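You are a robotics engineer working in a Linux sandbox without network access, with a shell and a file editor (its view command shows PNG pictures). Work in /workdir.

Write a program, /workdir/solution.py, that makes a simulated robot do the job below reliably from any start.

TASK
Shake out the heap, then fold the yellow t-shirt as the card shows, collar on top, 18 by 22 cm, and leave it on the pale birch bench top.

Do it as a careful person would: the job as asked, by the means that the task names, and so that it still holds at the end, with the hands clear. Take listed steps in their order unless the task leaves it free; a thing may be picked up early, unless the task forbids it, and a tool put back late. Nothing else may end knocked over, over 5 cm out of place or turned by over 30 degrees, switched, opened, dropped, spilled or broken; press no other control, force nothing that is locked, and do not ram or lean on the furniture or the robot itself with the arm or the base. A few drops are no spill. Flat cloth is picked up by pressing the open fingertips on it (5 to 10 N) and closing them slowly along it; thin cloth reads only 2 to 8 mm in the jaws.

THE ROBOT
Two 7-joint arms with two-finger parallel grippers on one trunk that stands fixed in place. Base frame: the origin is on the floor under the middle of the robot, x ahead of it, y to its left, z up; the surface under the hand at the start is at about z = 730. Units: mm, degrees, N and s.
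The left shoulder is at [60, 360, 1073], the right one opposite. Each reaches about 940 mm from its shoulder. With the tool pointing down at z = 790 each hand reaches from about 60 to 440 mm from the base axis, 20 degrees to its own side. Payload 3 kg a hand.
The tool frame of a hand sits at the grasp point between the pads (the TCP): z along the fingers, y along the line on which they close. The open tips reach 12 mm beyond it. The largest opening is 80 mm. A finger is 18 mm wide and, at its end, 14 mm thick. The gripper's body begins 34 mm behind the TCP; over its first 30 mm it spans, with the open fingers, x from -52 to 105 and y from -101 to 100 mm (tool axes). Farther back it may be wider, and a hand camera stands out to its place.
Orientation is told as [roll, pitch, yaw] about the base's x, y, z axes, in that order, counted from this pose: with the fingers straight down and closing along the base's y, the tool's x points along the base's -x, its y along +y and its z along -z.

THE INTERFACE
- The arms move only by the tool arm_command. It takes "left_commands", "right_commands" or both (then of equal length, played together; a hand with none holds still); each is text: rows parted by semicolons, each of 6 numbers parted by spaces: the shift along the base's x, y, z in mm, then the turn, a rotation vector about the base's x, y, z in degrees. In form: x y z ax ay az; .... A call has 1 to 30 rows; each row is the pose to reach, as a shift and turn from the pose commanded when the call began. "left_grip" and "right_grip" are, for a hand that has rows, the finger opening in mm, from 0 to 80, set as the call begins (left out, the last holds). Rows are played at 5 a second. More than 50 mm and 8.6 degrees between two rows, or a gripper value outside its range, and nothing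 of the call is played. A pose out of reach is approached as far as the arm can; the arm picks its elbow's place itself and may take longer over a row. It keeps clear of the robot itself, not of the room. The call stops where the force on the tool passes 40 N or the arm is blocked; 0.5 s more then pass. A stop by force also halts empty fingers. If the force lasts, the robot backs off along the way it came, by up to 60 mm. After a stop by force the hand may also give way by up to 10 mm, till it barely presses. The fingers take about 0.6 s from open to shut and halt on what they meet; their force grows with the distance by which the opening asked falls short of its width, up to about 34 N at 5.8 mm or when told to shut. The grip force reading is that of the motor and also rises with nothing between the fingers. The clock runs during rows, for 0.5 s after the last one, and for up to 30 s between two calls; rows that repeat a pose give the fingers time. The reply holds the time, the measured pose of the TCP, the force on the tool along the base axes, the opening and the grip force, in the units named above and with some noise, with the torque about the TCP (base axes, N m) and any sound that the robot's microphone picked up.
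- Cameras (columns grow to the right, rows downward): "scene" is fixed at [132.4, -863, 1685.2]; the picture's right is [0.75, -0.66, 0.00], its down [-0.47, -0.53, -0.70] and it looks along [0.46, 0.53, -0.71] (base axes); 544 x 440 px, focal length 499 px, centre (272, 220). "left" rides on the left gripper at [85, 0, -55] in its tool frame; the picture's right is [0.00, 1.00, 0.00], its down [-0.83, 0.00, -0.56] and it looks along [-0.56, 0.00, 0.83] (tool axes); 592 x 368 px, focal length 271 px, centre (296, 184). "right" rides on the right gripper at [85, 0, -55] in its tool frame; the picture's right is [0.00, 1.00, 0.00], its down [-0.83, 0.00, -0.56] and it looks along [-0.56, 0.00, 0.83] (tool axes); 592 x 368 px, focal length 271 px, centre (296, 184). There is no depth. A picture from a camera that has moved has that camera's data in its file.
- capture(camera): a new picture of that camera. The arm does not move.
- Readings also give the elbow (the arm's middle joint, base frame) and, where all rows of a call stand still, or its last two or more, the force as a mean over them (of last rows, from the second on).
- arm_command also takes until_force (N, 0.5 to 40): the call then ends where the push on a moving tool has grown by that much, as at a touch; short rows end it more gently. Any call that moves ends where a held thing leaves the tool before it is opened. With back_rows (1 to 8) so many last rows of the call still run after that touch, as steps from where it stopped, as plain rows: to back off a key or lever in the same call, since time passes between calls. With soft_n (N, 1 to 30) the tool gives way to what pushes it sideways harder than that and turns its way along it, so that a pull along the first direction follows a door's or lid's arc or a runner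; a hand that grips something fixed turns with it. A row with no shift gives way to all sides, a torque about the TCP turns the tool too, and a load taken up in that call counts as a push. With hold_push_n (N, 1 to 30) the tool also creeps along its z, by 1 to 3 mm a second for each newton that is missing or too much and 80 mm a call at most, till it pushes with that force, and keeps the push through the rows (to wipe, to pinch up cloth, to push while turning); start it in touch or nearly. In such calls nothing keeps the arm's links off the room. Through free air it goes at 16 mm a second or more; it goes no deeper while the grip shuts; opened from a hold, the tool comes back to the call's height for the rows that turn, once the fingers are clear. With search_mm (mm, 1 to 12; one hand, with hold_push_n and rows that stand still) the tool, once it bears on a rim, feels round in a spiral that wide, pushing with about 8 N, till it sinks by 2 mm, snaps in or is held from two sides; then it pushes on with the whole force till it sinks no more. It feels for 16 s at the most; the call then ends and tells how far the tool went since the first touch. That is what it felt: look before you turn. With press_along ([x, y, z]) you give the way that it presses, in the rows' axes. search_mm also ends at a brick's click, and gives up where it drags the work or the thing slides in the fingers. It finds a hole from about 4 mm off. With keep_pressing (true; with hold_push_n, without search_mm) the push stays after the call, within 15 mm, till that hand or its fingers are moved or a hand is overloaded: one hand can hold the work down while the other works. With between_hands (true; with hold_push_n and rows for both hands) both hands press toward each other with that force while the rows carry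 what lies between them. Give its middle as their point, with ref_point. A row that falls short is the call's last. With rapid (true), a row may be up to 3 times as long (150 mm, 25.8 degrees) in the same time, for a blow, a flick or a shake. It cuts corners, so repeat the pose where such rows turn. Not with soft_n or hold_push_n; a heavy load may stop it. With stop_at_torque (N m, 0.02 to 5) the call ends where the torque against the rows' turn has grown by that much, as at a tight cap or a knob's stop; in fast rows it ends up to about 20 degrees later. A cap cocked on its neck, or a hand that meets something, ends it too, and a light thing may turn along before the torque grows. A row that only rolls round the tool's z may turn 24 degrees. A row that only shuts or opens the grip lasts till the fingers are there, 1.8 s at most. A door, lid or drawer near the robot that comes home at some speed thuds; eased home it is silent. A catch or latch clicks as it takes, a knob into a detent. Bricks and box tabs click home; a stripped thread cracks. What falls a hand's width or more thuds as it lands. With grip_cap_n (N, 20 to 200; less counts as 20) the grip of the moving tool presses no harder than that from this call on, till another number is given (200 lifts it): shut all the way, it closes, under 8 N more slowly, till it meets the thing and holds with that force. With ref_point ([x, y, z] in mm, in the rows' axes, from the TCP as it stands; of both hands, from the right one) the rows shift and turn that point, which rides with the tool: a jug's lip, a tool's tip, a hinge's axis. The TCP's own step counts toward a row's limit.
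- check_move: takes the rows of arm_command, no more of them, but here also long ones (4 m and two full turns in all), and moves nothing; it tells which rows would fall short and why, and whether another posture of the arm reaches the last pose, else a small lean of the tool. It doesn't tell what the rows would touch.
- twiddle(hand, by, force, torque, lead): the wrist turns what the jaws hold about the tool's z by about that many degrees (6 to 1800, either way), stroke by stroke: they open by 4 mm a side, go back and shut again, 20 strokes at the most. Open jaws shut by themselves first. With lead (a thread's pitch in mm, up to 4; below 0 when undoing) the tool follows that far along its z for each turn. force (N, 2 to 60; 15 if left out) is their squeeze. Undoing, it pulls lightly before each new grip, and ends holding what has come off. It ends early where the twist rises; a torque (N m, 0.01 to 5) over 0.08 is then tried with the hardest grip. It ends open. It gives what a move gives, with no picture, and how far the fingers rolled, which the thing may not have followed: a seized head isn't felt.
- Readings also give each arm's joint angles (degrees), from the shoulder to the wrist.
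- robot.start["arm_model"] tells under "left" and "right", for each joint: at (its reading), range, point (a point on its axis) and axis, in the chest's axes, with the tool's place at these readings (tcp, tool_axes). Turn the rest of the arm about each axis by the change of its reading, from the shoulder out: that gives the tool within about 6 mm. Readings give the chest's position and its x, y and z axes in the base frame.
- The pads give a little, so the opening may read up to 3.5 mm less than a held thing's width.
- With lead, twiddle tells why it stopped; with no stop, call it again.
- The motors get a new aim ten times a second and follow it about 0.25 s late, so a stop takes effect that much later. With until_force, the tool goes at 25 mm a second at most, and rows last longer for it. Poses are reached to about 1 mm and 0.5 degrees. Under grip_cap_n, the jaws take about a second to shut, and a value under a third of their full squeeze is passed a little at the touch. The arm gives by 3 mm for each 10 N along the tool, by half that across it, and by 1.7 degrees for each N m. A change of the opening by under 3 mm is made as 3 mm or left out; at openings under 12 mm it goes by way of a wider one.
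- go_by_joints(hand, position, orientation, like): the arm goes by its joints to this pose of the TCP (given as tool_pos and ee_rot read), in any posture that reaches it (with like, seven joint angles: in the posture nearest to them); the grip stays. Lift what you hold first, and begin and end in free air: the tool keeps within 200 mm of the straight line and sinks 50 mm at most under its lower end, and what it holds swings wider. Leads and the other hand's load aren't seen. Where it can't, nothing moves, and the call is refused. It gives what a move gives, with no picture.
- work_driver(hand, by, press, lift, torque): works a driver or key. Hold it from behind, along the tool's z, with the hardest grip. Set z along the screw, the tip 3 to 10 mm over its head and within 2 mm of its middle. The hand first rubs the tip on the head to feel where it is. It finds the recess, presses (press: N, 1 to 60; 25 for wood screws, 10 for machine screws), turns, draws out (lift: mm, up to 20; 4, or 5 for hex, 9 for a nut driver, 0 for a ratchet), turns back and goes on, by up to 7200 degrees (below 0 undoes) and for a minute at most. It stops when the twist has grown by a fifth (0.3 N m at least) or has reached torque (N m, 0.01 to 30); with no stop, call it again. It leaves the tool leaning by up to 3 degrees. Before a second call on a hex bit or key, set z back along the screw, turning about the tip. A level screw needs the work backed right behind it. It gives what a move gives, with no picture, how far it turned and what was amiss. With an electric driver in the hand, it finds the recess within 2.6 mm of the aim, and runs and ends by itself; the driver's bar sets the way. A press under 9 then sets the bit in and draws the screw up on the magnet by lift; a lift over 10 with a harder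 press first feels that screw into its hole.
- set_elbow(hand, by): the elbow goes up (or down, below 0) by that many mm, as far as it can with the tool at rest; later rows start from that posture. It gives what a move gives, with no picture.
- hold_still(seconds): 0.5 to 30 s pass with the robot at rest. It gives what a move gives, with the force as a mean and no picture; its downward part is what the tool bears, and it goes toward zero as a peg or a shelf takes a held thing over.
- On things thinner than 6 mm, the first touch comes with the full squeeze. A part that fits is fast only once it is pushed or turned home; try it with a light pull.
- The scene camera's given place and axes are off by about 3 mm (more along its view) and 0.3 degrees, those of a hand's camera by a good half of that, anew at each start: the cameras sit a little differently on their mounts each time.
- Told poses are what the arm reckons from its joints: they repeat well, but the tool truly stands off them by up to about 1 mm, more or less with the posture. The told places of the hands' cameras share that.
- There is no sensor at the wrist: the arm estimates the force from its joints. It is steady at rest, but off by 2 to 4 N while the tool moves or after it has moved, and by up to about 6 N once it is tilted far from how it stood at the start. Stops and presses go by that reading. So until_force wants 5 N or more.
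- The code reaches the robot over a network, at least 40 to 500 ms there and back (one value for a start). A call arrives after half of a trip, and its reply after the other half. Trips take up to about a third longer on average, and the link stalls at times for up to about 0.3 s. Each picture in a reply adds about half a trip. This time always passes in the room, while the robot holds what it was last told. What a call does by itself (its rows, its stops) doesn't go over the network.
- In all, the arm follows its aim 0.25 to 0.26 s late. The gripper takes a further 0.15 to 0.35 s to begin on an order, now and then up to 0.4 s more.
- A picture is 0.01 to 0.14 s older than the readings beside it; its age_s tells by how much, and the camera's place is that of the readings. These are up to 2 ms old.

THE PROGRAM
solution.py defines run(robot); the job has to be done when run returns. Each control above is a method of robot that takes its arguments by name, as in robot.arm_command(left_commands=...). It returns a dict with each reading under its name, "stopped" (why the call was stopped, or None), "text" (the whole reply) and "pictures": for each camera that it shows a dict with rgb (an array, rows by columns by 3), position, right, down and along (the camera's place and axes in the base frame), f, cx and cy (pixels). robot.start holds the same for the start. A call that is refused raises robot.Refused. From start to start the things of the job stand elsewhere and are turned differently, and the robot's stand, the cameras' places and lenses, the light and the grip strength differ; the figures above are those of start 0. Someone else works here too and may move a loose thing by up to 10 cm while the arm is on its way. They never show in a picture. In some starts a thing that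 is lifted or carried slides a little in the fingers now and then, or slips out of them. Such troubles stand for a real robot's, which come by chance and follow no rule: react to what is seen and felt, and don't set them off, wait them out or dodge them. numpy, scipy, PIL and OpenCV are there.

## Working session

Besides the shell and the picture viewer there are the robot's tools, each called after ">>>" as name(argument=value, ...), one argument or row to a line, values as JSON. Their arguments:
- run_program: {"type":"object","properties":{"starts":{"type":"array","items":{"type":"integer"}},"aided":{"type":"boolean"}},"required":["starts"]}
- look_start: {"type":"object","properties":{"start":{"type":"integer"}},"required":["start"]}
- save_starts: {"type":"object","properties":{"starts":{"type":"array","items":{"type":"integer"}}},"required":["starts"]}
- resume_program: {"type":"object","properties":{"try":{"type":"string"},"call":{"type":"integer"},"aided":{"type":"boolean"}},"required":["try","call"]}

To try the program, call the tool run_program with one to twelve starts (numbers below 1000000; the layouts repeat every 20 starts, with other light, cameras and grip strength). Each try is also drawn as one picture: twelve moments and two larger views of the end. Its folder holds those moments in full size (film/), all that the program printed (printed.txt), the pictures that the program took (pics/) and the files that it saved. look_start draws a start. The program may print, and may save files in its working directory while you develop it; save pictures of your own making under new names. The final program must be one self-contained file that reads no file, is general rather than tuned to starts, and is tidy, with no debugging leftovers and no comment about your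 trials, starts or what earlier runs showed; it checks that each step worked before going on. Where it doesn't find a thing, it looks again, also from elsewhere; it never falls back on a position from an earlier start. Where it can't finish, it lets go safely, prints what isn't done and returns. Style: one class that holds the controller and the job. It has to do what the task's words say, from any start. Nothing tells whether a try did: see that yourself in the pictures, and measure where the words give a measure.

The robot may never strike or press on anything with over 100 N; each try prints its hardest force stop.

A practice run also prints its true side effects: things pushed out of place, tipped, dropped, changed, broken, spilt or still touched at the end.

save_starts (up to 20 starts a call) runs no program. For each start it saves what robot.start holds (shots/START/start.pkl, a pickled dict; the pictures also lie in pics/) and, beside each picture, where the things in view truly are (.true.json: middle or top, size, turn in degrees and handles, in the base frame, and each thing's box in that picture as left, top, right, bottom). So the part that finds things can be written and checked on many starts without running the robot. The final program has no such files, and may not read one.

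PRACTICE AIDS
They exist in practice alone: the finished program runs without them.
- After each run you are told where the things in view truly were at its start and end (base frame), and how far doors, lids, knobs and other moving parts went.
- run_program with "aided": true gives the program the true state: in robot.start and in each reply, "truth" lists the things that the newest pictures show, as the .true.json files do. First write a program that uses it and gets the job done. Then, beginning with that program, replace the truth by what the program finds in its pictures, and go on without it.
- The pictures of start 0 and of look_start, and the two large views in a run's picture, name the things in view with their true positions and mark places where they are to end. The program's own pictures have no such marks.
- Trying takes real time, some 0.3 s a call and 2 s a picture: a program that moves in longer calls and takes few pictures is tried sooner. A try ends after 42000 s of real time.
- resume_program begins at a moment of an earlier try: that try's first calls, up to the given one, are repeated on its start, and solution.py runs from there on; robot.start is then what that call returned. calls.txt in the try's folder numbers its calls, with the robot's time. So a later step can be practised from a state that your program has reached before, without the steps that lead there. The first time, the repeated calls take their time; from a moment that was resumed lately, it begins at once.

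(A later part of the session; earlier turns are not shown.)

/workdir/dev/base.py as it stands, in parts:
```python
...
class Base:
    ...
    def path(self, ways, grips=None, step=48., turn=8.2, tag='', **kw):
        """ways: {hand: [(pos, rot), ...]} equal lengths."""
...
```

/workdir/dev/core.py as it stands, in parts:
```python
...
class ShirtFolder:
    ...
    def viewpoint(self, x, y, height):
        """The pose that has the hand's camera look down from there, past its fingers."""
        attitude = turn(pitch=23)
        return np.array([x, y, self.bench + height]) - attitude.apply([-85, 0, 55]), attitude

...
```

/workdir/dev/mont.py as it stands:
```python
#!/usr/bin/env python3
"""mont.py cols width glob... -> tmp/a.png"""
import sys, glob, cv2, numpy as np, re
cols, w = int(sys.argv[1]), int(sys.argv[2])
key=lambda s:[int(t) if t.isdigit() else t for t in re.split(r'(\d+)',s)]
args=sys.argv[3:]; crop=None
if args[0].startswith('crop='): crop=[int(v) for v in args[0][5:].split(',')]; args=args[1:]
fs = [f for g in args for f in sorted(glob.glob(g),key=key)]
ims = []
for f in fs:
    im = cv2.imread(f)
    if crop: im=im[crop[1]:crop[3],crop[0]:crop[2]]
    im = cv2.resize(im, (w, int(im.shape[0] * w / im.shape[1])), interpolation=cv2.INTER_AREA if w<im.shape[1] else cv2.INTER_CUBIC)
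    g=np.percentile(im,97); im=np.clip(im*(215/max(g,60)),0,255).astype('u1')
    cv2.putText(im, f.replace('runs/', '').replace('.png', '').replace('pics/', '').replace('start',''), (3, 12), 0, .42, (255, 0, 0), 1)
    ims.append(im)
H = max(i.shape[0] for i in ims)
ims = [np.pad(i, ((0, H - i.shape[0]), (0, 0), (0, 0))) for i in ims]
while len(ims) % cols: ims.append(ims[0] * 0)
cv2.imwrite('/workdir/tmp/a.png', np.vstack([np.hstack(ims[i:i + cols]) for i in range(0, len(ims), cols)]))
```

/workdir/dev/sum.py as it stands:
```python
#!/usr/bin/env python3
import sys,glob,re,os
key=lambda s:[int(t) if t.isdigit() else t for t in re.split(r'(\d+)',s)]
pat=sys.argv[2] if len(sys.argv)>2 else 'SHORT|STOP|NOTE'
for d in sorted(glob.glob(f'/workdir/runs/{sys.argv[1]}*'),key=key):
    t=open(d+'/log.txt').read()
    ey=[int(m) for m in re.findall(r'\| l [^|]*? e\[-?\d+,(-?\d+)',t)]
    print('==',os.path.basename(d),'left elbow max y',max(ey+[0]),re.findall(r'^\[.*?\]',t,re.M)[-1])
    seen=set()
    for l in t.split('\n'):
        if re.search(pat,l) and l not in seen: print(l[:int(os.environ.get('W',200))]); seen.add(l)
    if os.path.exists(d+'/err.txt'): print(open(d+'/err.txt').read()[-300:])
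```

```bash
cd /workdir; W=170 dev/sum.py 008
```

```text
== 008_start0 left elbow max y 408 [224 3900s t=535.0]
[53 1090s t=119.9] lay_down<spread  | l [325,244,1229] [0,0,30] F-0.6 w4.3 e[-136,318,1331] j3=17 j7=36 SHORT54 | r [612,238,1245] [-37,4,141] F-2.5 w3.8 e[263,-225,1290]
     NOTE ['left hand out of reach, approached as far as the arm can: row 12 (row 12: the arm would meet the other arm; short by 21.0 mm and 3.0 degrees)']
[55 1131s t=124.1] lay_down<spread  | l [340,257,1200] [0,0,34] F0.2 w4.3 e[-130,313,1335] j3=18 j7=39 SHORT579 | r [631,276,1182] [-39,6,145] F0.5 w3.8 e[297,-206,1237] 
     NOTE ['left hand out of reach, approached as far as the arm can: row 2 (row 2: the arm would meet the other arm; short by 21.0 mm and 3.0 degrees)']
[56 1156s t=128.1] let_go<lay_down  | l [340,256,1265] [0,0,34] F0.5 w59.8 e[-115,314,1345] j3=16 j7=40 SHORT25 | r [633,275,1248] [-39,6,145] F0.0 w60.2 e[282,-170,1218]
     NOTE ['left hand out of reach, approached as far as the arm can: row 7 (row 7: the arm would meet the other arm; short by 24.0 mm and 0.0 degrees)', 'right hand out 
[75 1416s t=171.5] pinch<pinch STOP | r [518,-77,742] [0,0,100] F-0.8 w3.4 e[299,-279,1281] j3=15 j7=-51
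     NOTE ['stops so far: 1, the hardest at 41 N', 'stopped in row 1 (right hand): the force on the tool passed its limit at 41 N (the readings are from after the stop); 
     NOTE ['stops so far: 1, the hardest at 41 N']
[116 2085s t=272.8] lay_down<spread  | l [347,266,1269] [0,0,37] F-0.2 w3.1 e[-100,377,1357] j3=6 j7=51 | r [633,266,1263] [-48,7,143] F-0.5 w2.4 e[313,-229,1232] j3=79 j
     NOTE ['right hand out of reach, approached as far as the arm can: row 11 (row 11: the arm would meet the other arm; short by 12.0 mm and 2.0 degrees)', 'stops so far
[132 2256s t=314.6] lay_down<spread  | l [354,260,1260] [0,0,34] F-0.3 w3.6 e[-100,361,1358] j3=9 j7=46 SHORT14 | r [628,272,1270] [-51,7,144] F-0.5 w4.1 e[289,-223,1261]
     NOTE ['left hand out of reach, approached as far as the arm can: row 14 (row 14: the arm would meet the other arm; short by 12.0 mm and 3.0 degrees)', 'stops so far:
[134 2301s t=318.9] lay_down<spread  | l [353,260,1241] [0,0,35] F0.3 w3.6 e[-105,364,1355] j3=8 j7=46 SHORT613 | r [627,274,1227] [-45,6,145] F-0.8 w4.1 e[315,-225,1225]
     NOTE ['left hand out of reach, approached as far as the arm can: row 1 (row 1: the arm would meet the other arm; short by 20.0 mm and 1.0 degrees)', 'stops so far: 1
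[135 2324s t=321.7] let_go<lay_down  | l [353,260,1287] [0,0,35] F-1.0 w60.5 e[-94,362,1361] j3=8 j7=46 SHORT44 | r [628,275,1252] [-45,6,145] F2.0 w60.2 e[306,-211,1228]
     NOTE ['right hand out of reach, approached as far as the arm can: row 6 (row 6: the arm would meet the other arm; short by 19.0 mm and 0.0 degrees)', 'stops so far: 
[192 3395s t=456.5] lay_down<spread  | l [346,267,1269] [0,0,37] F-1.2 w2.4 e[-102,377,1356] j3=6 j7=50 | r [636,266,1264] [-48,7,143] F1.7 w2.9 e[307,-224,1238] j3=74 j7
     NOTE ['right hand out of reach, approached as far as the arm can: row 11 (row 11: the arm would meet the other arm; short by 12.0 mm and 3.0 degrees)', 'stops so far
n.py", line 523, in run
    job(Exp(robot), MODES[START % 4])
    ~~~^^^^^^^^^^^^^^^^^^^^^^^^^^^^^^
  File "solution.py", line 506, in job
    view = b.spread()
  File "solution.py", line 402, in spread
    raise Mishap("the shirt would not lie open")
<run_path>.Mishap: the shirt would not lie open

== 008_start1 left elbow max y 405 [91 1758s t=214.3]
[57 1220s t=140.4] lay_down<spread  | l [345,265,1239] [0,0,37] F-0.1 w4.6 e[-112,372,1350] j3=7 j7=50 SHORT614 | r [633,275,1228] [-45,6,144] F-0.8 w3.8 e[285,-208,1255]
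     NOTE ['left hand out of reach, approached as far as the arm can: row 1 (row 1: the arm would meet the other arm; short by 12.0 mm and 0.0 degrees)']
[58 1241s t=144.3] let_go<lay_down  | l [345,265,1329] [0,0,37] F1.4 w60.0 e[-84,370,1366] j3=6 j7=50 | r [634,275,1284] [-45,6,144] F0.2 w60.6 e[286,-179,1224] j3=74 j7=
     NOTE ['right hand out of reach, approached as far as the arm can: row 7 (row 7: the arm would meet the other arm; short by 32.0 mm and 0.0 degrees)']
[82 1653s t=200.9] trail<shake_out  | r [479,81,1317] [-1,-1,90] F0.5 w4.3 e[187,-263,1358] j3=34 j7=-39 SHORT690
     NOTE ['right hand out of reach, approached as far as the arm can: row 1 (row 1: the arm would meet the other arm; short by 6.0 mm and 0.0 degrees)']
[83 1672s t=203.6] look<shake_out  | l [510,254,1172] [0,23,0] F1.6 w79.8 e[122,320,1391] j3=62 j7=7 SHORT226
     NOTE ['left hand out of reach, approached as far as the arm can: row 2 (row 2: the arm would meet the other arm; short by 59.0 mm and 0.0 degrees)']
[85 1686s t=205.6] pinch<pinch  | l [510,254,1172] [0,23,0] F-0.1 w49.9 e[121,320,1391] j3=62 j7=7 SHORT721
     NOTE ['left hand out of reach, approached as far as the arm can: row 1 (row 1: the arm would meet the other arm; short by 97.0 mm and 8.0 degrees)']
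[86 1695s t=206.5] pinch<pinch  | l [510,254,1172] [0,23,0] F-0.3 w49.9 e[121,320,1391] j3=62 j7=7 SHORT746
     NOTE ['left hand out of reach, approached as far as the arm can: row 1 (row 1: the arm would meet the other arm; short by 46.0 mm and 3.0 degrees)']
pening, **k)
           ~~~~~~~~~~~~~^^^^^^^^^^^^^^^^^^^^^
  File "solution.py", line 124, in pinch
    self.check_hold(spots)
    ~~~~~~~~~~~~~~~^^^^^^^
  File "solution.py", line 129, in check_hold
    raise Mishap(f"the {hand} hand holds no cloth")
<run_path>.Mishap: the left hand holds no cloth

== 008_start2 left elbow max y 412 [321 5872s t=722.9]
[40 893s t=83.9] pinch<pinch STOP | r [334,-205,742] [0,0,68] F0.8 w5.4 e[228,-273,1339] j3=-7 j7=-19
     NOTE ['stops so far: 1, the hardest at 61 N', 'stopped in row 1 (right hand): the force on the tool passed its limit at 61 N (the readings are from after the stop); 
     NOTE ['stops so far: 1, the hardest at 61 N']
[124 2490s t=278.2] lay_down<spread  | l [346,265,1249] [0,0,37] F1.0 w3.4 e[-106,379,1354] j3=6 j7=50 SHORT623 | r [634,275,1227] [-45,7,144] F0.4 w2.4 e[283,-207,1256] 
     NOTE ['left hand out of reach, approached as far as the arm can: row 1 (row 1: the arm would meet the other arm; short by 22.0 mm and 0.0 degrees)', 'stops so far: 1
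[125 2506s t=282.1] let_go<lay_down  | l [345,265,1339] [0,0,37] F0.2 w60.4 e[-79,373,1368] j3=5 j7=51 | r [635,276,1284] [-45,7,144] F0.4 w60.4 e[283,-176,1224] j3=71 j7
     NOTE ['right hand out of reach, approached as far as the arm can: row 7 (row 7: the arm would meet the other arm; short by 32.0 mm and 0.0 degrees)', 'stops so far: 
[185 3568s t=417.9] lay_down<spread  | l [351,265,1242] [0,0,37] F1.2 w3.8 e[-103,381,1356] j3=5 j7=51 SHORT616 | r [628,274,1226] [-45,6,145] F0.6 w2.8 e[318,-224,1220] 
     NOTE ['left hand out of reach, approached as far as the arm can: row 1 (row 1: the arm would meet the other arm; short by 15.0 mm and 0.0 degrees)', 'stops so far: 1
[186 3597s t=420.7] let_go<lay_down  | l [350,265,1286] [0,0,37] F0.3 w60.4 e[-92,379,1361] j3=5 j7=51 SHORT45 | r [628,275,1268] [-44,6,145] F1.7 w60.0 e[300,-199,1225] 
     NOTE ['right hand out of reach, approached as far as the arm can: row 6 (row 6: the arm would meet the other arm; short by 4.0 mm and 0.0 degrees)', 'stops so far: 1
[228 4306s t=515.4] pinch<pinch STOP | l [337,209,742] [0,0,-63] F1.3 w4.2 e[234,281,1338] j3=-10 j7=-3
     NOTE ['stops so far: 2, the hardest at 61 N', 'stopped in row 1 (left hand): the force on the tool passed its limit at 40 N (the readings are from after the stop); t
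     NOTE ['stops so far: 2, the hardest at 61 N']
[248 4714s t=559.1] pinch<pinch STOP | l [436,59,742] [0,0,-70] F-0.1 w3.6 e[283,279,1298] j3=19 j7=-4
     NOTE ['stops so far: 3, the hardest at 61 N', 'stopped in row 1 (left hand): the force on the tool passed its limit at 40 N (the readings are from after the stop); t
     NOTE ['stops so far: 3, the hardest at 61 N']
[264 4826s t=589.3] pinch<pinch STOP | l [335,228,743] [0,0,-59] F1.5 w20.0 e[229,281,1341] j3=-4 j7=-24
     NOTE ['stops so far: 4, the hardest at 69 N', 'stopped in row 1 (left hand): the force on the tool passed its limit at 69 N (the readings are from after the stop); t
     NOTE ['stops so far: 4, the hardest at 69 N']
[297 5288s t=663.0] pinch<pinch STOP | l [341,229,742] [0,0,-64] F-0.1 w25.8 e[233,287,1340] j3=-7 j7=-20
     NOTE ['stops so far: 5, the hardest at 69 N', 'stopped in row 1 (left hand): the force on the tool passed its limit at 47 N (the readings are from after the stop); t
     NOTE ['stops so far: 5, the hardest at 69 N']
n.py", line 523, in run
    job(Exp(robot), MODES[START % 4])
    ~~~^^^^^^^^^^^^^^^^^^^^^^^^^^^^^^
  File "solution.py", line 506, in job
    view = b.spread()
  File "solution.py", line 402, in spread
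    raise Mishap("the shirt would not lie open")
<run_path>.Mishap: the shirt would not lie open

== 008_start3 left elbow max y 433 [260 4871s t=635.5]
[40 837s t=88.7] pinch<pinch STOP | l [332,225,743] [0,0,-61] F-0.4 w20.6 e[229,279,1340] j3=-9 j7=-17
     NOTE ['stops so far: 1, the hardest at 70 N', 'stopped in row 1 (left hand): the force on the tool passed its limit at 70 N (the readings are from after the stop); t
     NOTE ['stops so far: 1, the hardest at 70 N']
[72 1639s t=169.9] pinch<pinch STOP | l [329,219,742] [0,0,-61] F-1.5 w3.5 e[230,277,1339] j3=-11 j7=-9
     NOTE ['stops so far: 2, the hardest at 70 N', 'stopped in row 1 (left hand): the force on the tool passed its limit at 50 N (the readings are from after the stop); t
     NOTE ['stops so far: 2, the hardest at 70 N']
[121 2645s t=294.5] lay_down<spread  | l [343,258,1177] [0,0,37] F-2.7 w3.5 e[37,38,1121] j3=39 j7=-8 SHORT562 | r [638,263,1168] [-34,6,146] F0.1 w3.1 e[281,-193,1246] j
     NOTE ['left hand out of reach, approached as far as the arm can: row 3 (row 3: the arm would meet the other arm; short by 11.0 mm and 0.0 degrees)', 'stops so far: 2
[122 2665s t=298.5] let_go<lay_down  | l [342,259,1240] [0,0,37] F-1.2 w60.2 e[15,59,1191] j3=35 j7=-2 SHORT27 | r [637,262,1237] [-34,6,146] F0.5 w59.8 e[269,-145,1203] 
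     NOTE ['left hand out of reach, approached as far as the arm can: row 7 (row 7: the arm would meet the other arm; short by 27.0 mm and 0.0 degrees)', 'right hand out 
[179 3781s t=442.2] lay_down<spread  | l [347,266,1268] [0,0,37] F-2.2 w3.5 e[-106,358,1355] j3=9 j7=48 | r [635,266,1264] [-49,7,143] F1.2 w2.8 e[308,-228,1240] j3=74 j7
     NOTE ['right hand out of reach, approached as far as the arm can: row 10 (row 10: the arm would meet the other arm; short by 11.0 mm and 2.0 degrees)', 'stops so far
[197 4013s t=483.4] lay_down<spread  | l [350,264,1249] [0,0,37] F-0.3 w4.2 e[-107,361,1354] j3=8 j7=48 SHORT622 | r [628,276,1228] [-45,6,145] F0.2 w3.8 e[307,-219,1233]
     NOTE ['left hand out of reach, approached as far as the arm can: row 1 (row 1: the arm would meet the other arm; short by 23.0 mm and 0.0 degrees)', 'stops so far: 2
[198 4031s t=486.1] let_go<lay_down  | l [350,264,1294] [0,0,37] F-0.4 w59.5 e[-95,359,1361] j3=8 j7=48 SHORT45 | r [629,276,1264] [-45,6,144] F0.3 w59.5 e[295,-201,1235]
     NOTE ['right hand out of reach, approached as far as the arm can: row 6 (row 6: the arm would meet the other arm; short by 8.0 mm and 0.0 degrees)', 'stops so far: 2
[208 4073s t=505.6] pinch<pinch STOP | l [390,271,742] [0,0,-9] F-1.1 w5.2 e[245,308,1337] j3=0 j7=3
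     NOTE ['stops so far: 3, the hardest at 70 N', 'stopped in row 1 (left hand): the force on the tool passed its limit at 50 N (the readings are from after the stop); t
     NOTE ['stops so far: 3, the hardest at 70 N']
[241 4645s t=581.8] lay_down<spread  | l [345,266,1269] [0,0,37] F-1.0 w3.1 e[-95,406,1357] j3=1 j7=55 | r [636,266,1264] [-48,7,143] F1.2 w3.1 e[316,-226,1225] j3=83 j7=
     NOTE ['right hand out of reach, approached as far as the arm can: row 11 (row 11: the arm would meet the other arm; short by 12.0 mm and 2.0 degrees)', 'stops so far
n.py", line 523, in run
    job(Exp(robot), MODES[START % 4])
    ~~~^^^^^^^^^^^^^^^^^^^^^^^^^^^^^^
  File "solution.py", line 506, in job
    view = b.spread()
  File "solution.py", line 402, in spread
    raise Mishap("the shirt would not lie open")
<run_path>.Mishap: the shirt would not lie open

== 008_start5 left elbow max y 413 [249 4276s t=550.8]
[58 1135s t=128.5] lay_down<spread  | l [349,265,1255] [0,0,38] F0.3 w2.8 e[-102,382,1356] j3=5 j7=52 SHORT628 | r [631,275,1226] [-45,6,144] F1.2 w3.5 e[296,-216,1246] j
     NOTE ['left hand out of reach, approached as far as the arm can: row 1 (row 1: the arm would meet the other arm; short by 29.0 mm and 0.0 degrees)']
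[59 1153s t=132.0] let_go<lay_down  | l [348,266,1345] [0,0,38] F-0.1 w60.5 e[-74,376,1371] j3=5 j7=52 | r [631,275,1284] [-45,6,145] F-0.6 w59.8 e[291,-184,1222] j3=81 j
     NOTE ['right hand out of reach, approached as far as the arm can: row 7 (row 7: the arm would meet the other arm; short by 32.0 mm and 0.0 degrees)']
[71 1188s t=154.7] pinch<pinch STOP | l [648,269,742] [0,0,3] F1.7 w3.8 e[325,327,1260] j3=2 j7=14
     NOTE ['stops so far: 1, the hardest at 40 N', 'stopped in row 1 (left hand): the force on the tool passed its limit at 40 N (the readings are from after the stop); t
     NOTE ['stops so far: 1, the hardest at 40 N']
[138 2375s t=298.6] pinch<pinch STOP | r [337,-219,742] [0,0,74] F0.6 w31.8 e[228,-277,1341] j3=-3 j7=-40
     NOTE ['stops so far: 2, the hardest at 74 N', 'stopped in row 1 (right hand): the force on the tool passed its limit at 74 N (the readings are from after the stop); 
     NOTE ['stops so far: 2, the hardest at 74 N']
[217 3976s t=475.0] lay_down<spread  | l [346,266,1269] [0,0,37] F-1.2 w3.1 e[-100,377,1357] j3=6 j7=50 | r [633,267,1263] [-48,7,143] F-0.3 w2.4 e[312,-227,1232] j3=79 j
     NOTE ['right hand out of reach, approached as far as the arm can: row 11 (row 11: the arm would meet the other arm; short by 12.0 mm and 3.0 degrees)', 'stops so far
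[235 4243s t=523.1] lay_down<spread  | l [356,265,1267] [0,0,37] F-0.7 w4.2 e[-97,365,1359] j3=7 j7=49 SHORT637 | r [623,275,1238] [-44,6,145] F1.8 w4.2 e[307,-218,1232] 
     NOTE ['left hand out of reach, approached as far as the arm can: row 1 (row 1: the arm would meet the other arm; short by 42.0 mm and 0.0 degrees)', 'right hand out 
[236 4259s t=525.5] let_go<lay_down  | l [356,265,1282] [0,0,38] F0.0 w59.8 e[-93,364,1361] j3=7 j7=49 SHORT75 | r [623,275,1245] [-44,6,145] F0.5 w60.2 e[304,-214,1233] 
     NOTE ['right hand out of reach, approached as far as the arm can: row 5 (row 5: the arm would meet the other arm; short by 8.0 mm and 0.0 degrees)', 'stops so far: 2
[243 4271s t=542.9] pinch<pinch  | l [287,238,892] [0,0,22] F0.4 w50.0 e[-176,138,1034] j3=85 j7=0 SHORT101
     NOTE ['left hand out of reach, approached as far as the arm can: row 4 (row 4: joint 2, 4 at its end (1 is at the shoulder); short by 25.0 mm and 4.0 degrees)', 'sto
[244 4271s t=543.7] pinch<pinch  | l [286,236,881] [0,0,22] F1.0 w50.0 e[-178,141,1027] j3=88 j7=1 SHORT135
     NOTE ['left hand out of reach, approached as far as the arm can: row 1 (row 1: joint 2, 4 at its end (1 is at the shoulder); short by 34.0 mm and 1.0 degrees)', 'sto
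pening, **k)
           ~~~~~~~~~~~~~^^^^^^^^^^^^^^^^^^^^^
  File "solution.py", line 124, in pinch
    self.check_hold(spots)
    ~~~~~~~~~~~~~~~^^^^^^^
  File "solution.py", line 129, in check_hold
    raise Mishap(f"the {hand} hand holds no cloth")
<run_path>.Mishap: the left hand holds no cloth

== 008_start6 left elbow max y 430 [226 3926s t=567.1]
[55 1134s t=134.3] lay_down<spread  | l [346,266,1269] [0,0,37] F-1.1 w2.9 e[-101,381,1356] j3=5 j7=51 | r [635,266,1264] [-49,7,143] F0.1 w3.1 e[310,-228,1237] j3=76 j7=
     NOTE ['right hand out of reach, approached as far as the arm can: row 10 (row 10: the arm would meet the other arm; short by 11.0 mm and 2.0 degrees)']
[84 1609s t=211.9] lay_down<spread  | l [331,246,1234] [0,0,31] F-0.4 w4.4 e[-132,280,1325] j3=22 j7=32 SHORT50 | r [605,239,1245] [-34,4,141] F-0.8 w5.5 e[300,-235,1256]
     NOTE ['left hand out of reach, approached as far as the arm can: row 12 (row 12: the arm would meet the other arm; short by 13.0 mm and 2.0 degrees)']
[86 1654s t=216.6] lay_down<spread  | l [351,261,1193] [0,0,36] F-0.9 w4.4 e[-123,269,1328] j3=24 j7=34 SHORT576 | r [624,275,1182] [-36,5,146] F0.6 w4.0 e[315,-206,1208]
     NOTE ['left hand out of reach, approached as far as the arm can: row 2 (row 2: the arm would meet the other arm; short by 11.0 mm and 1.0 degrees)']
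[87 1676s t=219.2] let_go<lay_down  | l [351,261,1194] [0,0,36] F-0.3 w59.8 e[-123,270,1328] j3=24 j7=34 SHORT89 | r [624,275,1189] [-35,5,146] F-0.3 w59.6 e[311,-201,120
     NOTE ['left hand out of reach, approached as far as the arm can: row 5 (row 5: the arm would meet the other arm; short by 14.0 mm and 0.0 degrees)', 'right hand out 
[131 2423s t=328.2] lay_down<spread  | l [347,266,1269] [0,0,38] F-1.1 w3.4 e[-109,321,1350] j3=14 j7=42 | r [632,266,1263] [-48,6,143] F-0.1 w2.7 e[316,-229,1228] j3=82 
     NOTE ['right hand out of reach, approached as far as the arm can: row 11 (row 11: the arm would meet the other arm; short by 12.0 mm and 3.0 degrees)']
[148 2666s t=376.4] lay_down<spread  | l [351,264,1260] [0,0,37] F0.4 w4.2 e[-93,403,1358] j3=1 j7=54 SHORT631 | r [628,276,1227] [-45,6,145] F0.9 w3.8 e[307,-220,1234] j
     NOTE ['left hand out of reach, approached as far as the arm can: row 1 (row 1: the arm would meet the other arm; short by 35.0 mm and 0.0 degrees)']
[149 2687s t=379.3] let_go<lay_down  | l [351,265,1306] [0,0,37] F0.8 w59.8 e[-82,398,1365] j3=1 j7=54 SHORT45 | r [628,275,1267] [-45,6,145] F-0.1 w59.8 e[295,-202,1236]
     NOTE ['right hand out of reach, approached as far as the arm can: row 6 (row 6: the arm would meet the other arm; short by 5.0 mm and 0.0 degrees)']
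[160 2710s t=406.2] pinch<pinch STOP | l [646,260,742] [0,0,16] F1.0 w8.2 e[325,328,1261] j3=4 j7=29
     NOTE ['stops so far: 1, the hardest at 40 N', 'stopped in row 1 (left hand): the force on the tool passed its limit at 40 N (the readings are from after the stop); t
     NOTE ['stops so far: 1, the hardest at 40 N']
[211 3877s t=532.1] lay_down<spread  | l [347,265,1244] [0,0,37] F0.5 w3.8 e[-105,385,1354] j3=5 j7=52 SHORT619 | r [631,275,1227] [-45,7,145] F0.7 w2.5 e[289,-212,1253] 
     NOTE ['left hand out of reach, approached as far as the arm can: row 1 (row 1: the arm would meet the other arm; short by 18.0 mm and 0.0 degrees)', 'stops so far: 1
[212 3906s t=536.1] let_go<lay_down  | l [347,266,1334] [0,0,37] F-0.1 w60.3 e[-79,379,1368] j3=4 j7=51 | r [632,275,1283] [-45,6,145] F0.0 w59.4 e[292,-182,1218] j3=86 j
     NOTE ['right hand out of reach, approached as far as the arm can: row 7 (row 7: the arm would meet the other arm; short by 32.0 mm and 0.0 degrees)', 'stops so far: 
[220 3921s t=558.1] pinch<pinch  | l [277,221,887] [0,0,-137] F1.3 w50.0 e[-193,158,1029] j3=87 j7=-154 SHORT95
     NOTE ['left hand out of reach, approached as far as the arm can: row 6 (row 6: joint 2, 4 at its end (1 is at the shoulder); short by 18.0 mm and 6.0 degrees)', 'sto
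[221 3921s t=559.1] pinch<pinch  | l [277,220,874] [0,0,-137] F0.1 w50.0 e[-195,160,1033] j3=90 j7=-154 SHORT127
     NOTE ['left hand out of reach, approached as far as the arm can: row 1 (row 1: joint 2, 4 at its end (1 is at the shoulder); short by 30.0 mm and 1.0 degrees)', 'sto
pening, **k)
           ~~~~~~~~~~~~~^^^^^^^^^^^^^^^^^^^^^
  File "solution.py", line 124, in pinch
    self.check_hold(spots)
    ~~~~~~~~~~~~~~~^^^^^^^
  File "solution.py", line 129, in check_hold
    raise Mishap(f"the {hand} hand holds no cloth")
<run_path>.Mishap: the left hand holds no cloth

== 008_start7 left elbow max y 458 [266 4850s t=648.3]
[55 1199s t=136.8] lay_down<spread  | l [344,265,1268] [0,0,37] F-0.5 w3.4 e[-111,334,1350] j3=12 j7=44 | r [637,265,1264] [-48,7,143] F-1.2 w3.0 e[306,-226,1241] j3=72 j
     NOTE ['right hand out of reach, approached as far as the arm can: row 11 (row 11: the arm would meet the other arm; short by 12.0 mm and 2.0 degrees)']
[73 1451s t=181.5] lay_down<spread  | l [350,264,1264] [0,0,37] F-2.7 w4.0 e[-105,356,1355] j3=9 j7=47 SHORT634 | r [630,274,1228] [-45,7,144] F0.3 w4.2 e[309,-221,1232] 
     NOTE ['left hand out of reach, approached as far as the arm can: row 1 (row 1: the arm would meet the other arm; short by 39.0 mm and 0.0 degrees)']
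[74 1482s t=184.6] let_go<lay_down  | l [350,265,1354] [0,0,37] F-2.0 w60.2 e[-74,353,1371] j3=8 j7=48 | r [630,276,1277] [-45,6,144] F-1.0 w59.5 e[290,-192,1232] j3=70 j
     NOTE ['right hand out of reach, approached as far as the arm can: row 7 (row 7: the arm would meet the other arm; short by 39.0 mm and 0.0 degrees)']
[84 1520s t=205.1] pinch<pinch STOP | l [417,230,743] [0,0,-136] F1.1 w3.7 e[240,270,1330] j3=-2 j7=-134
     NOTE ['stops so far: 1, the hardest at 73 N', 'stopped in row 1 (left hand): the force on the tool passed its limit at 73 N (the readings are from after the stop); t
     NOTE ['stops so far: 1, the hardest at 73 N']
[135 2477s t=335.0] lay_down<spread  | l [347,266,1251] [0,0,37] F-0.4 w2.7 e[-109,368,1352] j3=7 j7=49 SHORT625 | r [632,275,1227] [-45,6,144] F-1.0 w4.3 e[286,-211,1256
     NOTE ['left hand out of reach, approached as far as the arm can: row 1 (row 1: the arm would meet the other arm; short by 26.0 mm and 0.0 degrees)', 'stops so far: 1
[136 2495s t=338.7] let_go<lay_down  | l [347,266,1341] [0,0,38] F-1.3 w59.5 e[-79,366,1368] j3=6 j7=50 | r [633,274,1284] [-45,6,144] F-2.4 w59.8 e[285,-183,1230] j3=69 
     NOTE ['right hand out of reach, approached as far as the arm can: row 7 (row 7: the arm would meet the other arm; short by 32.0 mm and 0.0 degrees)', 'stops so far: 
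[180 3421s t=443.6] pinch<pinch STOP | l [338,211,742] [0,0,-63] F-2.4 w4.2 e[228,275,1340] j3=-3 j7=-27
     NOTE ['stops so far: 2, the hardest at 73 N', 'stopped in row 1 (left hand): the force on the tool passed its limit at 63 N (the readings are from after the stop); t
     NOTE ['stops so far: 2, the hardest at 73 N']
[232 4345s t=574.0] lay_down<spread  | l [349,265,1258] [0,0,38] F-2.1 w3.4 e[-102,383,1356] j3=5 j7=52 SHORT630 | r [631,275,1226] [-44,7,144] F-1.0 w3.2 e[296,-215,1246
     NOTE ['left hand out of reach, approached as far as the arm can: row 1 (row 1: the arm would meet the other arm; short by 31.0 mm and 0.0 degrees)', 'stops so far: 2
[233 4363s t=577.8] let_go<lay_down  | l [348,266,1347] [0,0,37] F-2.8 w59.8 e[-73,376,1371] j3=5 j7=52 | r [630,275,1284] [-44,6,144] F-0.8 w59.5 e[291,-182,1221] j3=83 
     NOTE ['right hand out of reach, approached as far as the arm can: row 7 (row 7: the arm would meet the other arm; short by 32.0 mm and 0.0 degrees)', 'stops so far: 
[241 4377s t=596.4] pinch<pinch  | l [297,256,880] [0,0,-14] F-2.0 w49.9 e[-159,122,1027] j3=88 j7=-40 SHORT87
     NOTE ['left hand out of reach, approached as far as the arm can: row 4 (row 4: joint 2, 4 at its end (1 is at the shoulder); short by 8.0 mm and 0.0 degrees)', 'stop
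[257 4745s t=635.3] trail<shake_out  | r [480,83,1314] [-1,-1,90] F-1.4 w5.0 e[189,-263,1357] j3=36 j7=-38 SHORT689
     NOTE ['right hand out of reach, approached as far as the arm can: row 2 (row 2: the arm would meet the other arm; short by 49.0 mm and 2.0 degrees)', 'stops so far: 
[258 4760s t=637.5] look<shake_out  | l [508,266,1171] [0,23,0] F-1.8 w79.8 e[265,109,1117] j3=47 j7=-54 SHORT238
     NOTE ['left hand out of reach, approached as far as the arm can: row 2 (row 2: the arm would meet the other arm; short by 71.0 mm and 0.0 degrees)', 'stops so far: 2
[260 4775s t=639.4] pinch<pinch  | l [508,266,1171] [0,23,0] F-1.8 w49.9 e[264,109,1118] j3=47 j7=-54 SHORT720
     NOTE ['left hand out of reach, approached as far as the arm can: row 1 (row 1: the arm would meet the other arm; short by 97.0 mm and 8.0 degrees)', 'stops so far: 2
[261 4783s t=640.3] pinch<pinch  | l [508,266,1171] [0,23,0] F-1.8 w49.9 e[264,109,1118] j3=47 j7=-54 SHORT745
     NOTE ['left hand out of reach, approached as far as the arm can: row 1 (row 1: the arm would meet the other arm; short by 46.0 mm and 4.0 degrees)', 'stops so far: 2
pening, **k)
           ~~~~~~~~~~~~~^^^^^^^^^^^^^^^^^^^^^
  File "solution.py", line 124, in pinch
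    self.check_hold(spots)
    ~~~~~~~~~~~~~~~^^^^^^^
  File "solution.py", line 129, in check_hold
    raise Mishap(f"the {hand} hand holds no cloth")
<run_path>.Mishap: the left hand holds no cloth

== 008_start8 left elbow max y 603 [229 4058s t=535.5]
[55 1080s t=123.5] lay_down<spread  | l [345,266,1269] [0,0,37] F-2.4 w3.2 e[-108,353,1353] j3=9 j7=47 | r [637,265,1265] [-49,6,143] F-1.5 w3.3 e[301,-224,1247] j3=67 j7
     NOTE ['right hand out of reach, approached as far as the arm can: row 11 (row 11: the arm would meet the other arm; short by 11.0 mm and 2.0 degrees)']
[83 1437s t=186.3] pinch<pinch STOP | l [291,141,745] [0,0,-54] F2.5 w43.8 e[196,233,1341] j3=-6 j7=3 | r [295,-140,745] [0,0,56] F1.9 w43.8 e[201,-236,1340] j3=-6 j7=3
     NOTE ['stops so far: 1, the hardest at 52 N', 'stopped in row 4 (left hand): the force on the tool passed its limit at 52 N (the readings are from after the stop); t
     NOTE ['stops so far: 1, the hardest at 52 N']
[87 1595s t=200.7] lay_down<spread  | l [323,242,1230] [0,0,30] F-3.2 w4.5 e[-139,260,1312] j3=24 j7=28 SHORT55 | r [612,238,1245] [-37,4,141] F0.3 w3.9 e[267,-227,1287] 
     NOTE ['left hand out of reach, approached as far as the arm can: row 12 (row 12: the arm would meet the other arm; short by 20.0 mm and 3.0 degrees)', 'stops so far:
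[89 1630s t=204.3] lay_down<spread  | l [339,256,1200] [0,0,35] F-1.0 w4.5 e[-130,251,1315] j3=26 j7=31 SHORT579 | r [631,277,1184] [-39,6,145] F0.2 w3.9 e[286,-200,1247]
     NOTE ['left hand out of reach, approached as far as the arm can: row 2 (row 2: the arm would meet the other arm; short by 21.0 mm and 3.0 degrees)', 'stops so far: 1
[90 1651s t=209.8] let_go<lay_down  | l [338,256,1290] [0,0,35] F-1.8 w60.3 e[-3,543,1336] j3=-22 j7=78 | r [631,276,1238] [-39,6,145] F0.1 w59.5 e[294,-180,1212] j3=79 j
     NOTE ['right hand out of reach, approached as far as the arm can: row 7 (row 7: the arm would meet the other arm; short by 34.0 mm and 0.0 degrees)', 'stops so far: 
[120 2118s t=274.4] pinch<pinch STOP | l [572,87,743] [0,0,-97] F0.3 w3.9 e[277,212,1267] j3=-8 j7=-77
     NOTE ['stops so far: 2, the hardest at 52 N', 'stopped in row 1 (left hand): the force on the tool passed its limit at 42 N (the readings are from after the stop); t
     NOTE ['stops so far: 2, the hardest at 52 N']
[151 2569s t=348.0] lay_down<spread  | l [346,267,1268] [0,0,38] F-1.4 w3.0 e[-103,376,1356] j3=6 j7=50 | r [635,265,1264] [-48,7,143] F1.3 w3.7 e[310,-226,1235] j3=77 j7
     NOTE ['right hand out of reach, approached as far as the arm can: row 11 (row 11: the arm would meet the other arm; short by 12.0 mm and 3.0 degrees)', 'stops so far
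[193 3269s t=448.1] lay_down<spread  | l [349,265,1243] [0,0,37] F-0.5 w3.9 e[-111,351,1351] j3=10 j7=47 SHORT618 | r [630,274,1228] [-45,6,144] F0.3 w3.2 e[299,-217,1244
     NOTE ['left hand out of reach, approached as far as the arm can: row 1 (row 1: the arm would meet the other arm; short by 17.0 mm and 0.0 degrees)', 'stops so far: 2
[194 3295s t=450.7] let_go<lay_down  | l [349,266,1288] [0,0,38] F-1.1 w59.8 e[-99,350,1358] j3=10 j7=47 SHORT45 | r [630,275,1261] [-44,7,145] F0.1 w59.8 e[293,-202,1239
     NOTE ['right hand out of reach, approached as far as the arm can: row 6 (row 6: the arm would meet the other arm; short by 10.0 mm and 0.0 degrees)', 'stops so far: 
[203 3333s t=471.4] pinch<pinch STOP | l [305,246,743] [0,0,3] F-1.2 w49.8 e[40,106,1278] j3=125 j7=-40
     NOTE ['stops so far: 3, the hardest at 52 N', 'stopped in row 4 (left hand): the force on the tool passed its limit at 44 N (the readings are from after the stop); t
     NOTE ['stops so far: 3, the hardest at 52 N']
[205 3366s t=473.9] pinch<pinch STOP | l [305,246,743] [0,0,3] F-0.2 w12.7 e[40,107,1278] j3=124 j7=-40
     NOTE ['stops so far: 4, the hardest at 110 N', 'stopped in row 1 (left hand): the force on the tool passed its limit at 110 N (the readings are from after the stop);
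     NOTE ['stops so far: 4, the hardest at 110 N']
n.py", line 523, in run
    job(Exp(robot), MODES[START % 4])
    ~~~^^^^^^^^^^^^^^^^^^^^^^^^^^^^^^
  File "solution.py", line 506, in job
    view = b.spread()
  File "solution.py", line 402, in spread
    raise Mishap("the shirt would not lie open")
<run_path>.Mishap: the shirt would not lie open
```

```bash
cd /workdir
cat > dev/sum.py <<'EOF'
#!/usr/bin/env python3
import sys,glob,re,os
key=lambda s:[int(t) if t.isdigit() else t for t in re.split(r'(\d+)',s)]
pat=sys.argv[2] if len(sys.argv)>2 else None
for d in sorted(glob.glob(f'/workdir/runs/{sys.argv[1]}*'),key=key):
    t=open(d+'/log.txt').read(); L=t.split('\n')
    ey=[int(m) for m in re.findall(r'\| l [^|]*? e\[-?\d+,(-?\d+)',t)]
    ids=lambda w:[l.split()[0][1:] for l in L if l.startswith('[') and w in l][:6]
    print('==',os.path.basename(d),'ey',max(ey+[0]),re.findall(r'^\[.*?\]',t,re.M)[-1],'short',*ids('SHORT'),'stop',*ids('STOP'))
    if pat:
        for l in [l for l in L if re.search(pat,l)][:int(os.environ.get('N',12))]: print(re.sub(r' e\[[^|]*','',l)[:int(os.environ.get('W',140))])
EOF
python3 - <<'EOF'
import glob,re
n=0; rows=[]
for d in sorted(glob.glob('runs/008*')):
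    L=[l for l in open(d+'/log.txt')]
    fits=[l.split()[1:4] for l in L if 'FIT' in l]
    print(d[-1],' '.join(f'{a}:{b}/{c}' for a,b,c in fits))
    C=[l for l in L if l.startswith('[')]
    for a,b in zip(C,C[1:]):
        if 'pinch' in a and ('pinch' not in b or 'STOP' in a):
            for m in re.findall(r'\| \w \[\d+,-?\d+,(\d+)\]',a): rows.append((int(m),'STOP' in a))
from collections import Counter
print(sorted(Counter(rows).items()))
EOF
F=""; for s in 0 2 3 8; do for n in $(grep FIT runs/008_start$s/log.txt | head -6 | awk '{printf "%03d ",$2}'); do F="$F runs/008_start$s/o$n.png"; done; done; dev/mont.py 6 300 crop=130,0,600,390 $F
```

```text
0 4:1.64/4.2 35:0.111/0.502 48:0.123/0.171 62:0.798/2.229 96:0.097/0.66 111:0.06/0.4 126:0.173/0.295 141:1.0/1.0 172:0.211/0.92 187:0.067/0.432 202:0.175/0.339 216:0.125/0.197
1 4:1.672/4.302 35:0.116/0.763 50:0.1/0.481 65:1.046/3.016
2 4:1.665/4.267 35:0.541/1.211 69:0.754/1.283 103:0.095/0.708 117:0.109/0.405 132:1.0/1.0 164:0.081/0.635 178:0.043/0.379 193:1.0/1.0 224:0.512/1.02 259:0.435/0.885 292:0.559/1.25
3 5:1.565/4.148 36:0.578/1.099 68:0.38/1.039 101:0.163/0.81 114:0.076/0.479 129:1.142/3.264 161:0.13/0.702 174:0.049/0.375 189:0.166/0.281 204:1.0/1.0 236:0.063/0.332 251:0.168/0.268
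5 5:1.655/4.263 36:0.077/0.579 51:0.066/0.485 66:1.0/1.0 100:0.414/0.896 133:0.622/1.206 166:0.791/1.0 197:0.089/0.58 212:0.051/0.399 227:0.182/0.297 242:1.0/1.0
6 5:1.624/4.232 36:0.25/0.817 50:0.081/0.477 65:0.191/0.339 79:0.139/0.192 93:0.715/2.388 126:0.089/0.479 140:0.165/0.268 156:0.949/1.0 189:0.165/0.854 204:0.056/0.401 219:0.993/1.0
7 4:1.651/4.278 36:0.181/0.853 50:0.095/0.444 65:0.167/0.305 80:1.0/1.0 114:0.075/0.665 128:0.065/0.498 143:1.0/1.0 176:0.378/1.043 210:0.072/0.643 225:0.058/0.387 240:1.121/3.183
8 4:1.618/4.201 35:0.077/0.423 50:0.078/0.494 65:0.178/0.307 79:0.151/0.21 97:1.0/1.0 131:0.074/0.458 146:0.052/0.371 160:0.184/0.386 173:0.164/0.27 186:0.05/0.398 200:1.103/3.173
[((742, False), 22), ((742, True), 11), ((743, False), 6), ((743, True), 6), ((744, False), 72), ((745, False), 61), ((745, True), 2), ((746, False), 23), ((747, False), 15), ((748, False), 2), ((749, False), 1)]Traceback (most recent call last):
  File "/workdir/dev/mont.py", line 17, in <module>
    H = max(i.shape[0] for i in ims)
ValueError: max() iterable argument is empty
```

View /workdir/tmp/a.png

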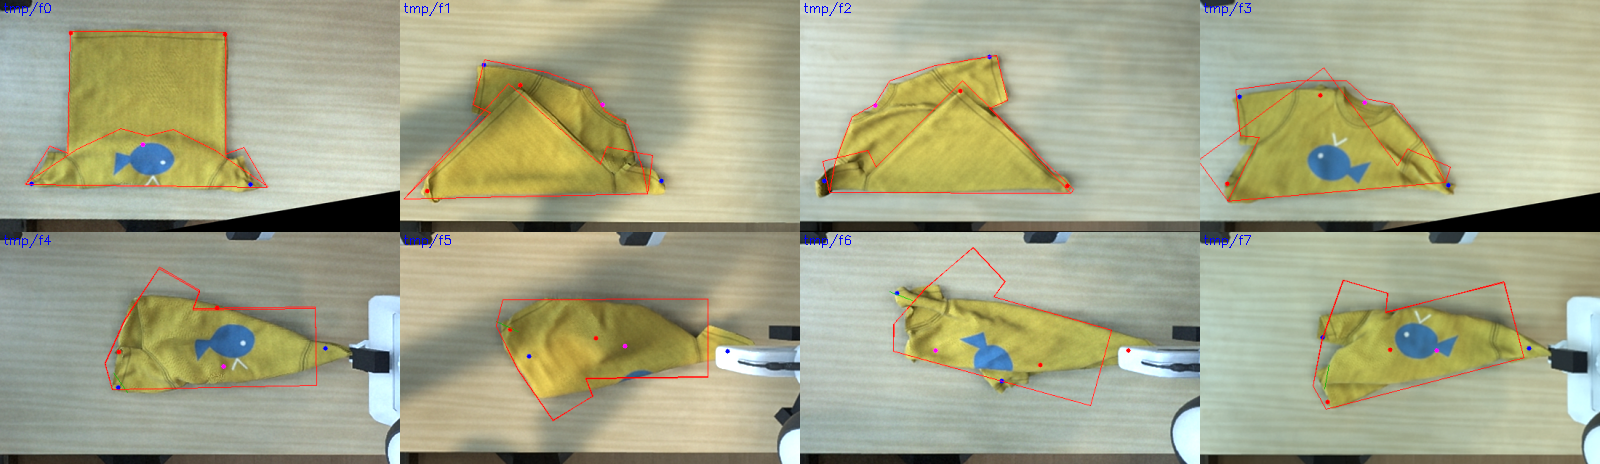

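```bash
cd /workdir; ls runs/008_start0 | head -40 | tr '\n' ' '; du -sh runs; df -h . | tail -1; cat > dev/fits.py <<'EOF'
#!/usr/bin/env python3
"""fits.py run 'starts' first last -> file names of the FIT maps"""
import sys,re
for s in sys.argv[2].split():
    d=f'runs/{sys.argv[1]}_start{s}'
    for n in re.findall(r'FIT (\d+)',open(d+'/log.txt').read())[int(sys.argv[3]):int(sys.argv[4])]: print(f'{d}/o{int(n):03d}.png')
EOF
chmod +x dev/fits.py; ls runs/008_start0/pics | tr '\n' ' '
```

```text
calls.txt err.txt film film.png log.txt o003.png o013.png o023.png o034.png o047.png o061.png o071.png o082.png o095.png o110.png o125.png o140.png o150.png o160.png o171.png o186.png o201.png o215.png pics printed.txt raw003.png raw013.png raw023.png raw034.png raw047.png raw061.png raw071.png raw082.png raw095.png raw110.png raw125.png raw140.png raw150.png raw160.png raw171.png 250M	runs
/dev/vda        252G  1.7G   80G   2% /
000_left.json 000_left.png 000_right.json 000_right.png 000_scene.json 000_scene.png 003_right.json 003_right.png 017_right.json 017_right.png 031_left.json 031_left.png 046_right.json 046_right.png 063_right.json 063_right.png 081_right.json 081_right.png 093_right.json 093_right.png 106_left.json 106_left.png 123_right.json 123_right.png 140_right.json 140_right.png 158_right.json 158_right.png 175_right.json 175_right.png 186_right.json 186_right.png 197_left.json 197_left.png 209_right.json 209_right.png 226_right.json 226_right.png 242_right.json 242_right.png 257_right.json 257_right.png 
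```

```bash
cd /workdir; cat > dev/fits.py <<'EOF'
#!/usr/bin/env python3
"""fits.py run 'starts' first last -> file names of the FIT maps"""
import sys,re,os
for s in sys.argv[2].split():
    d=f'runs/{sys.argv[1]}_start{s}'
    for n in re.findall(r'FIT (\d+)',open(d+'/log.txt').read())[int(sys.argv[3]):int(sys.argv[4])]:
        n=int(n)
        while not os.path.exists(f'{d}/o{n:03d}.png'): n-=1
        print(f'{d}/o{n:03d}.png')
EOF
dev/mont.py 6 300 crop=130,0,600,390 $(dev/fits.py 008 "0 2 3 8" 0 6)
```

```text
(no output)
```

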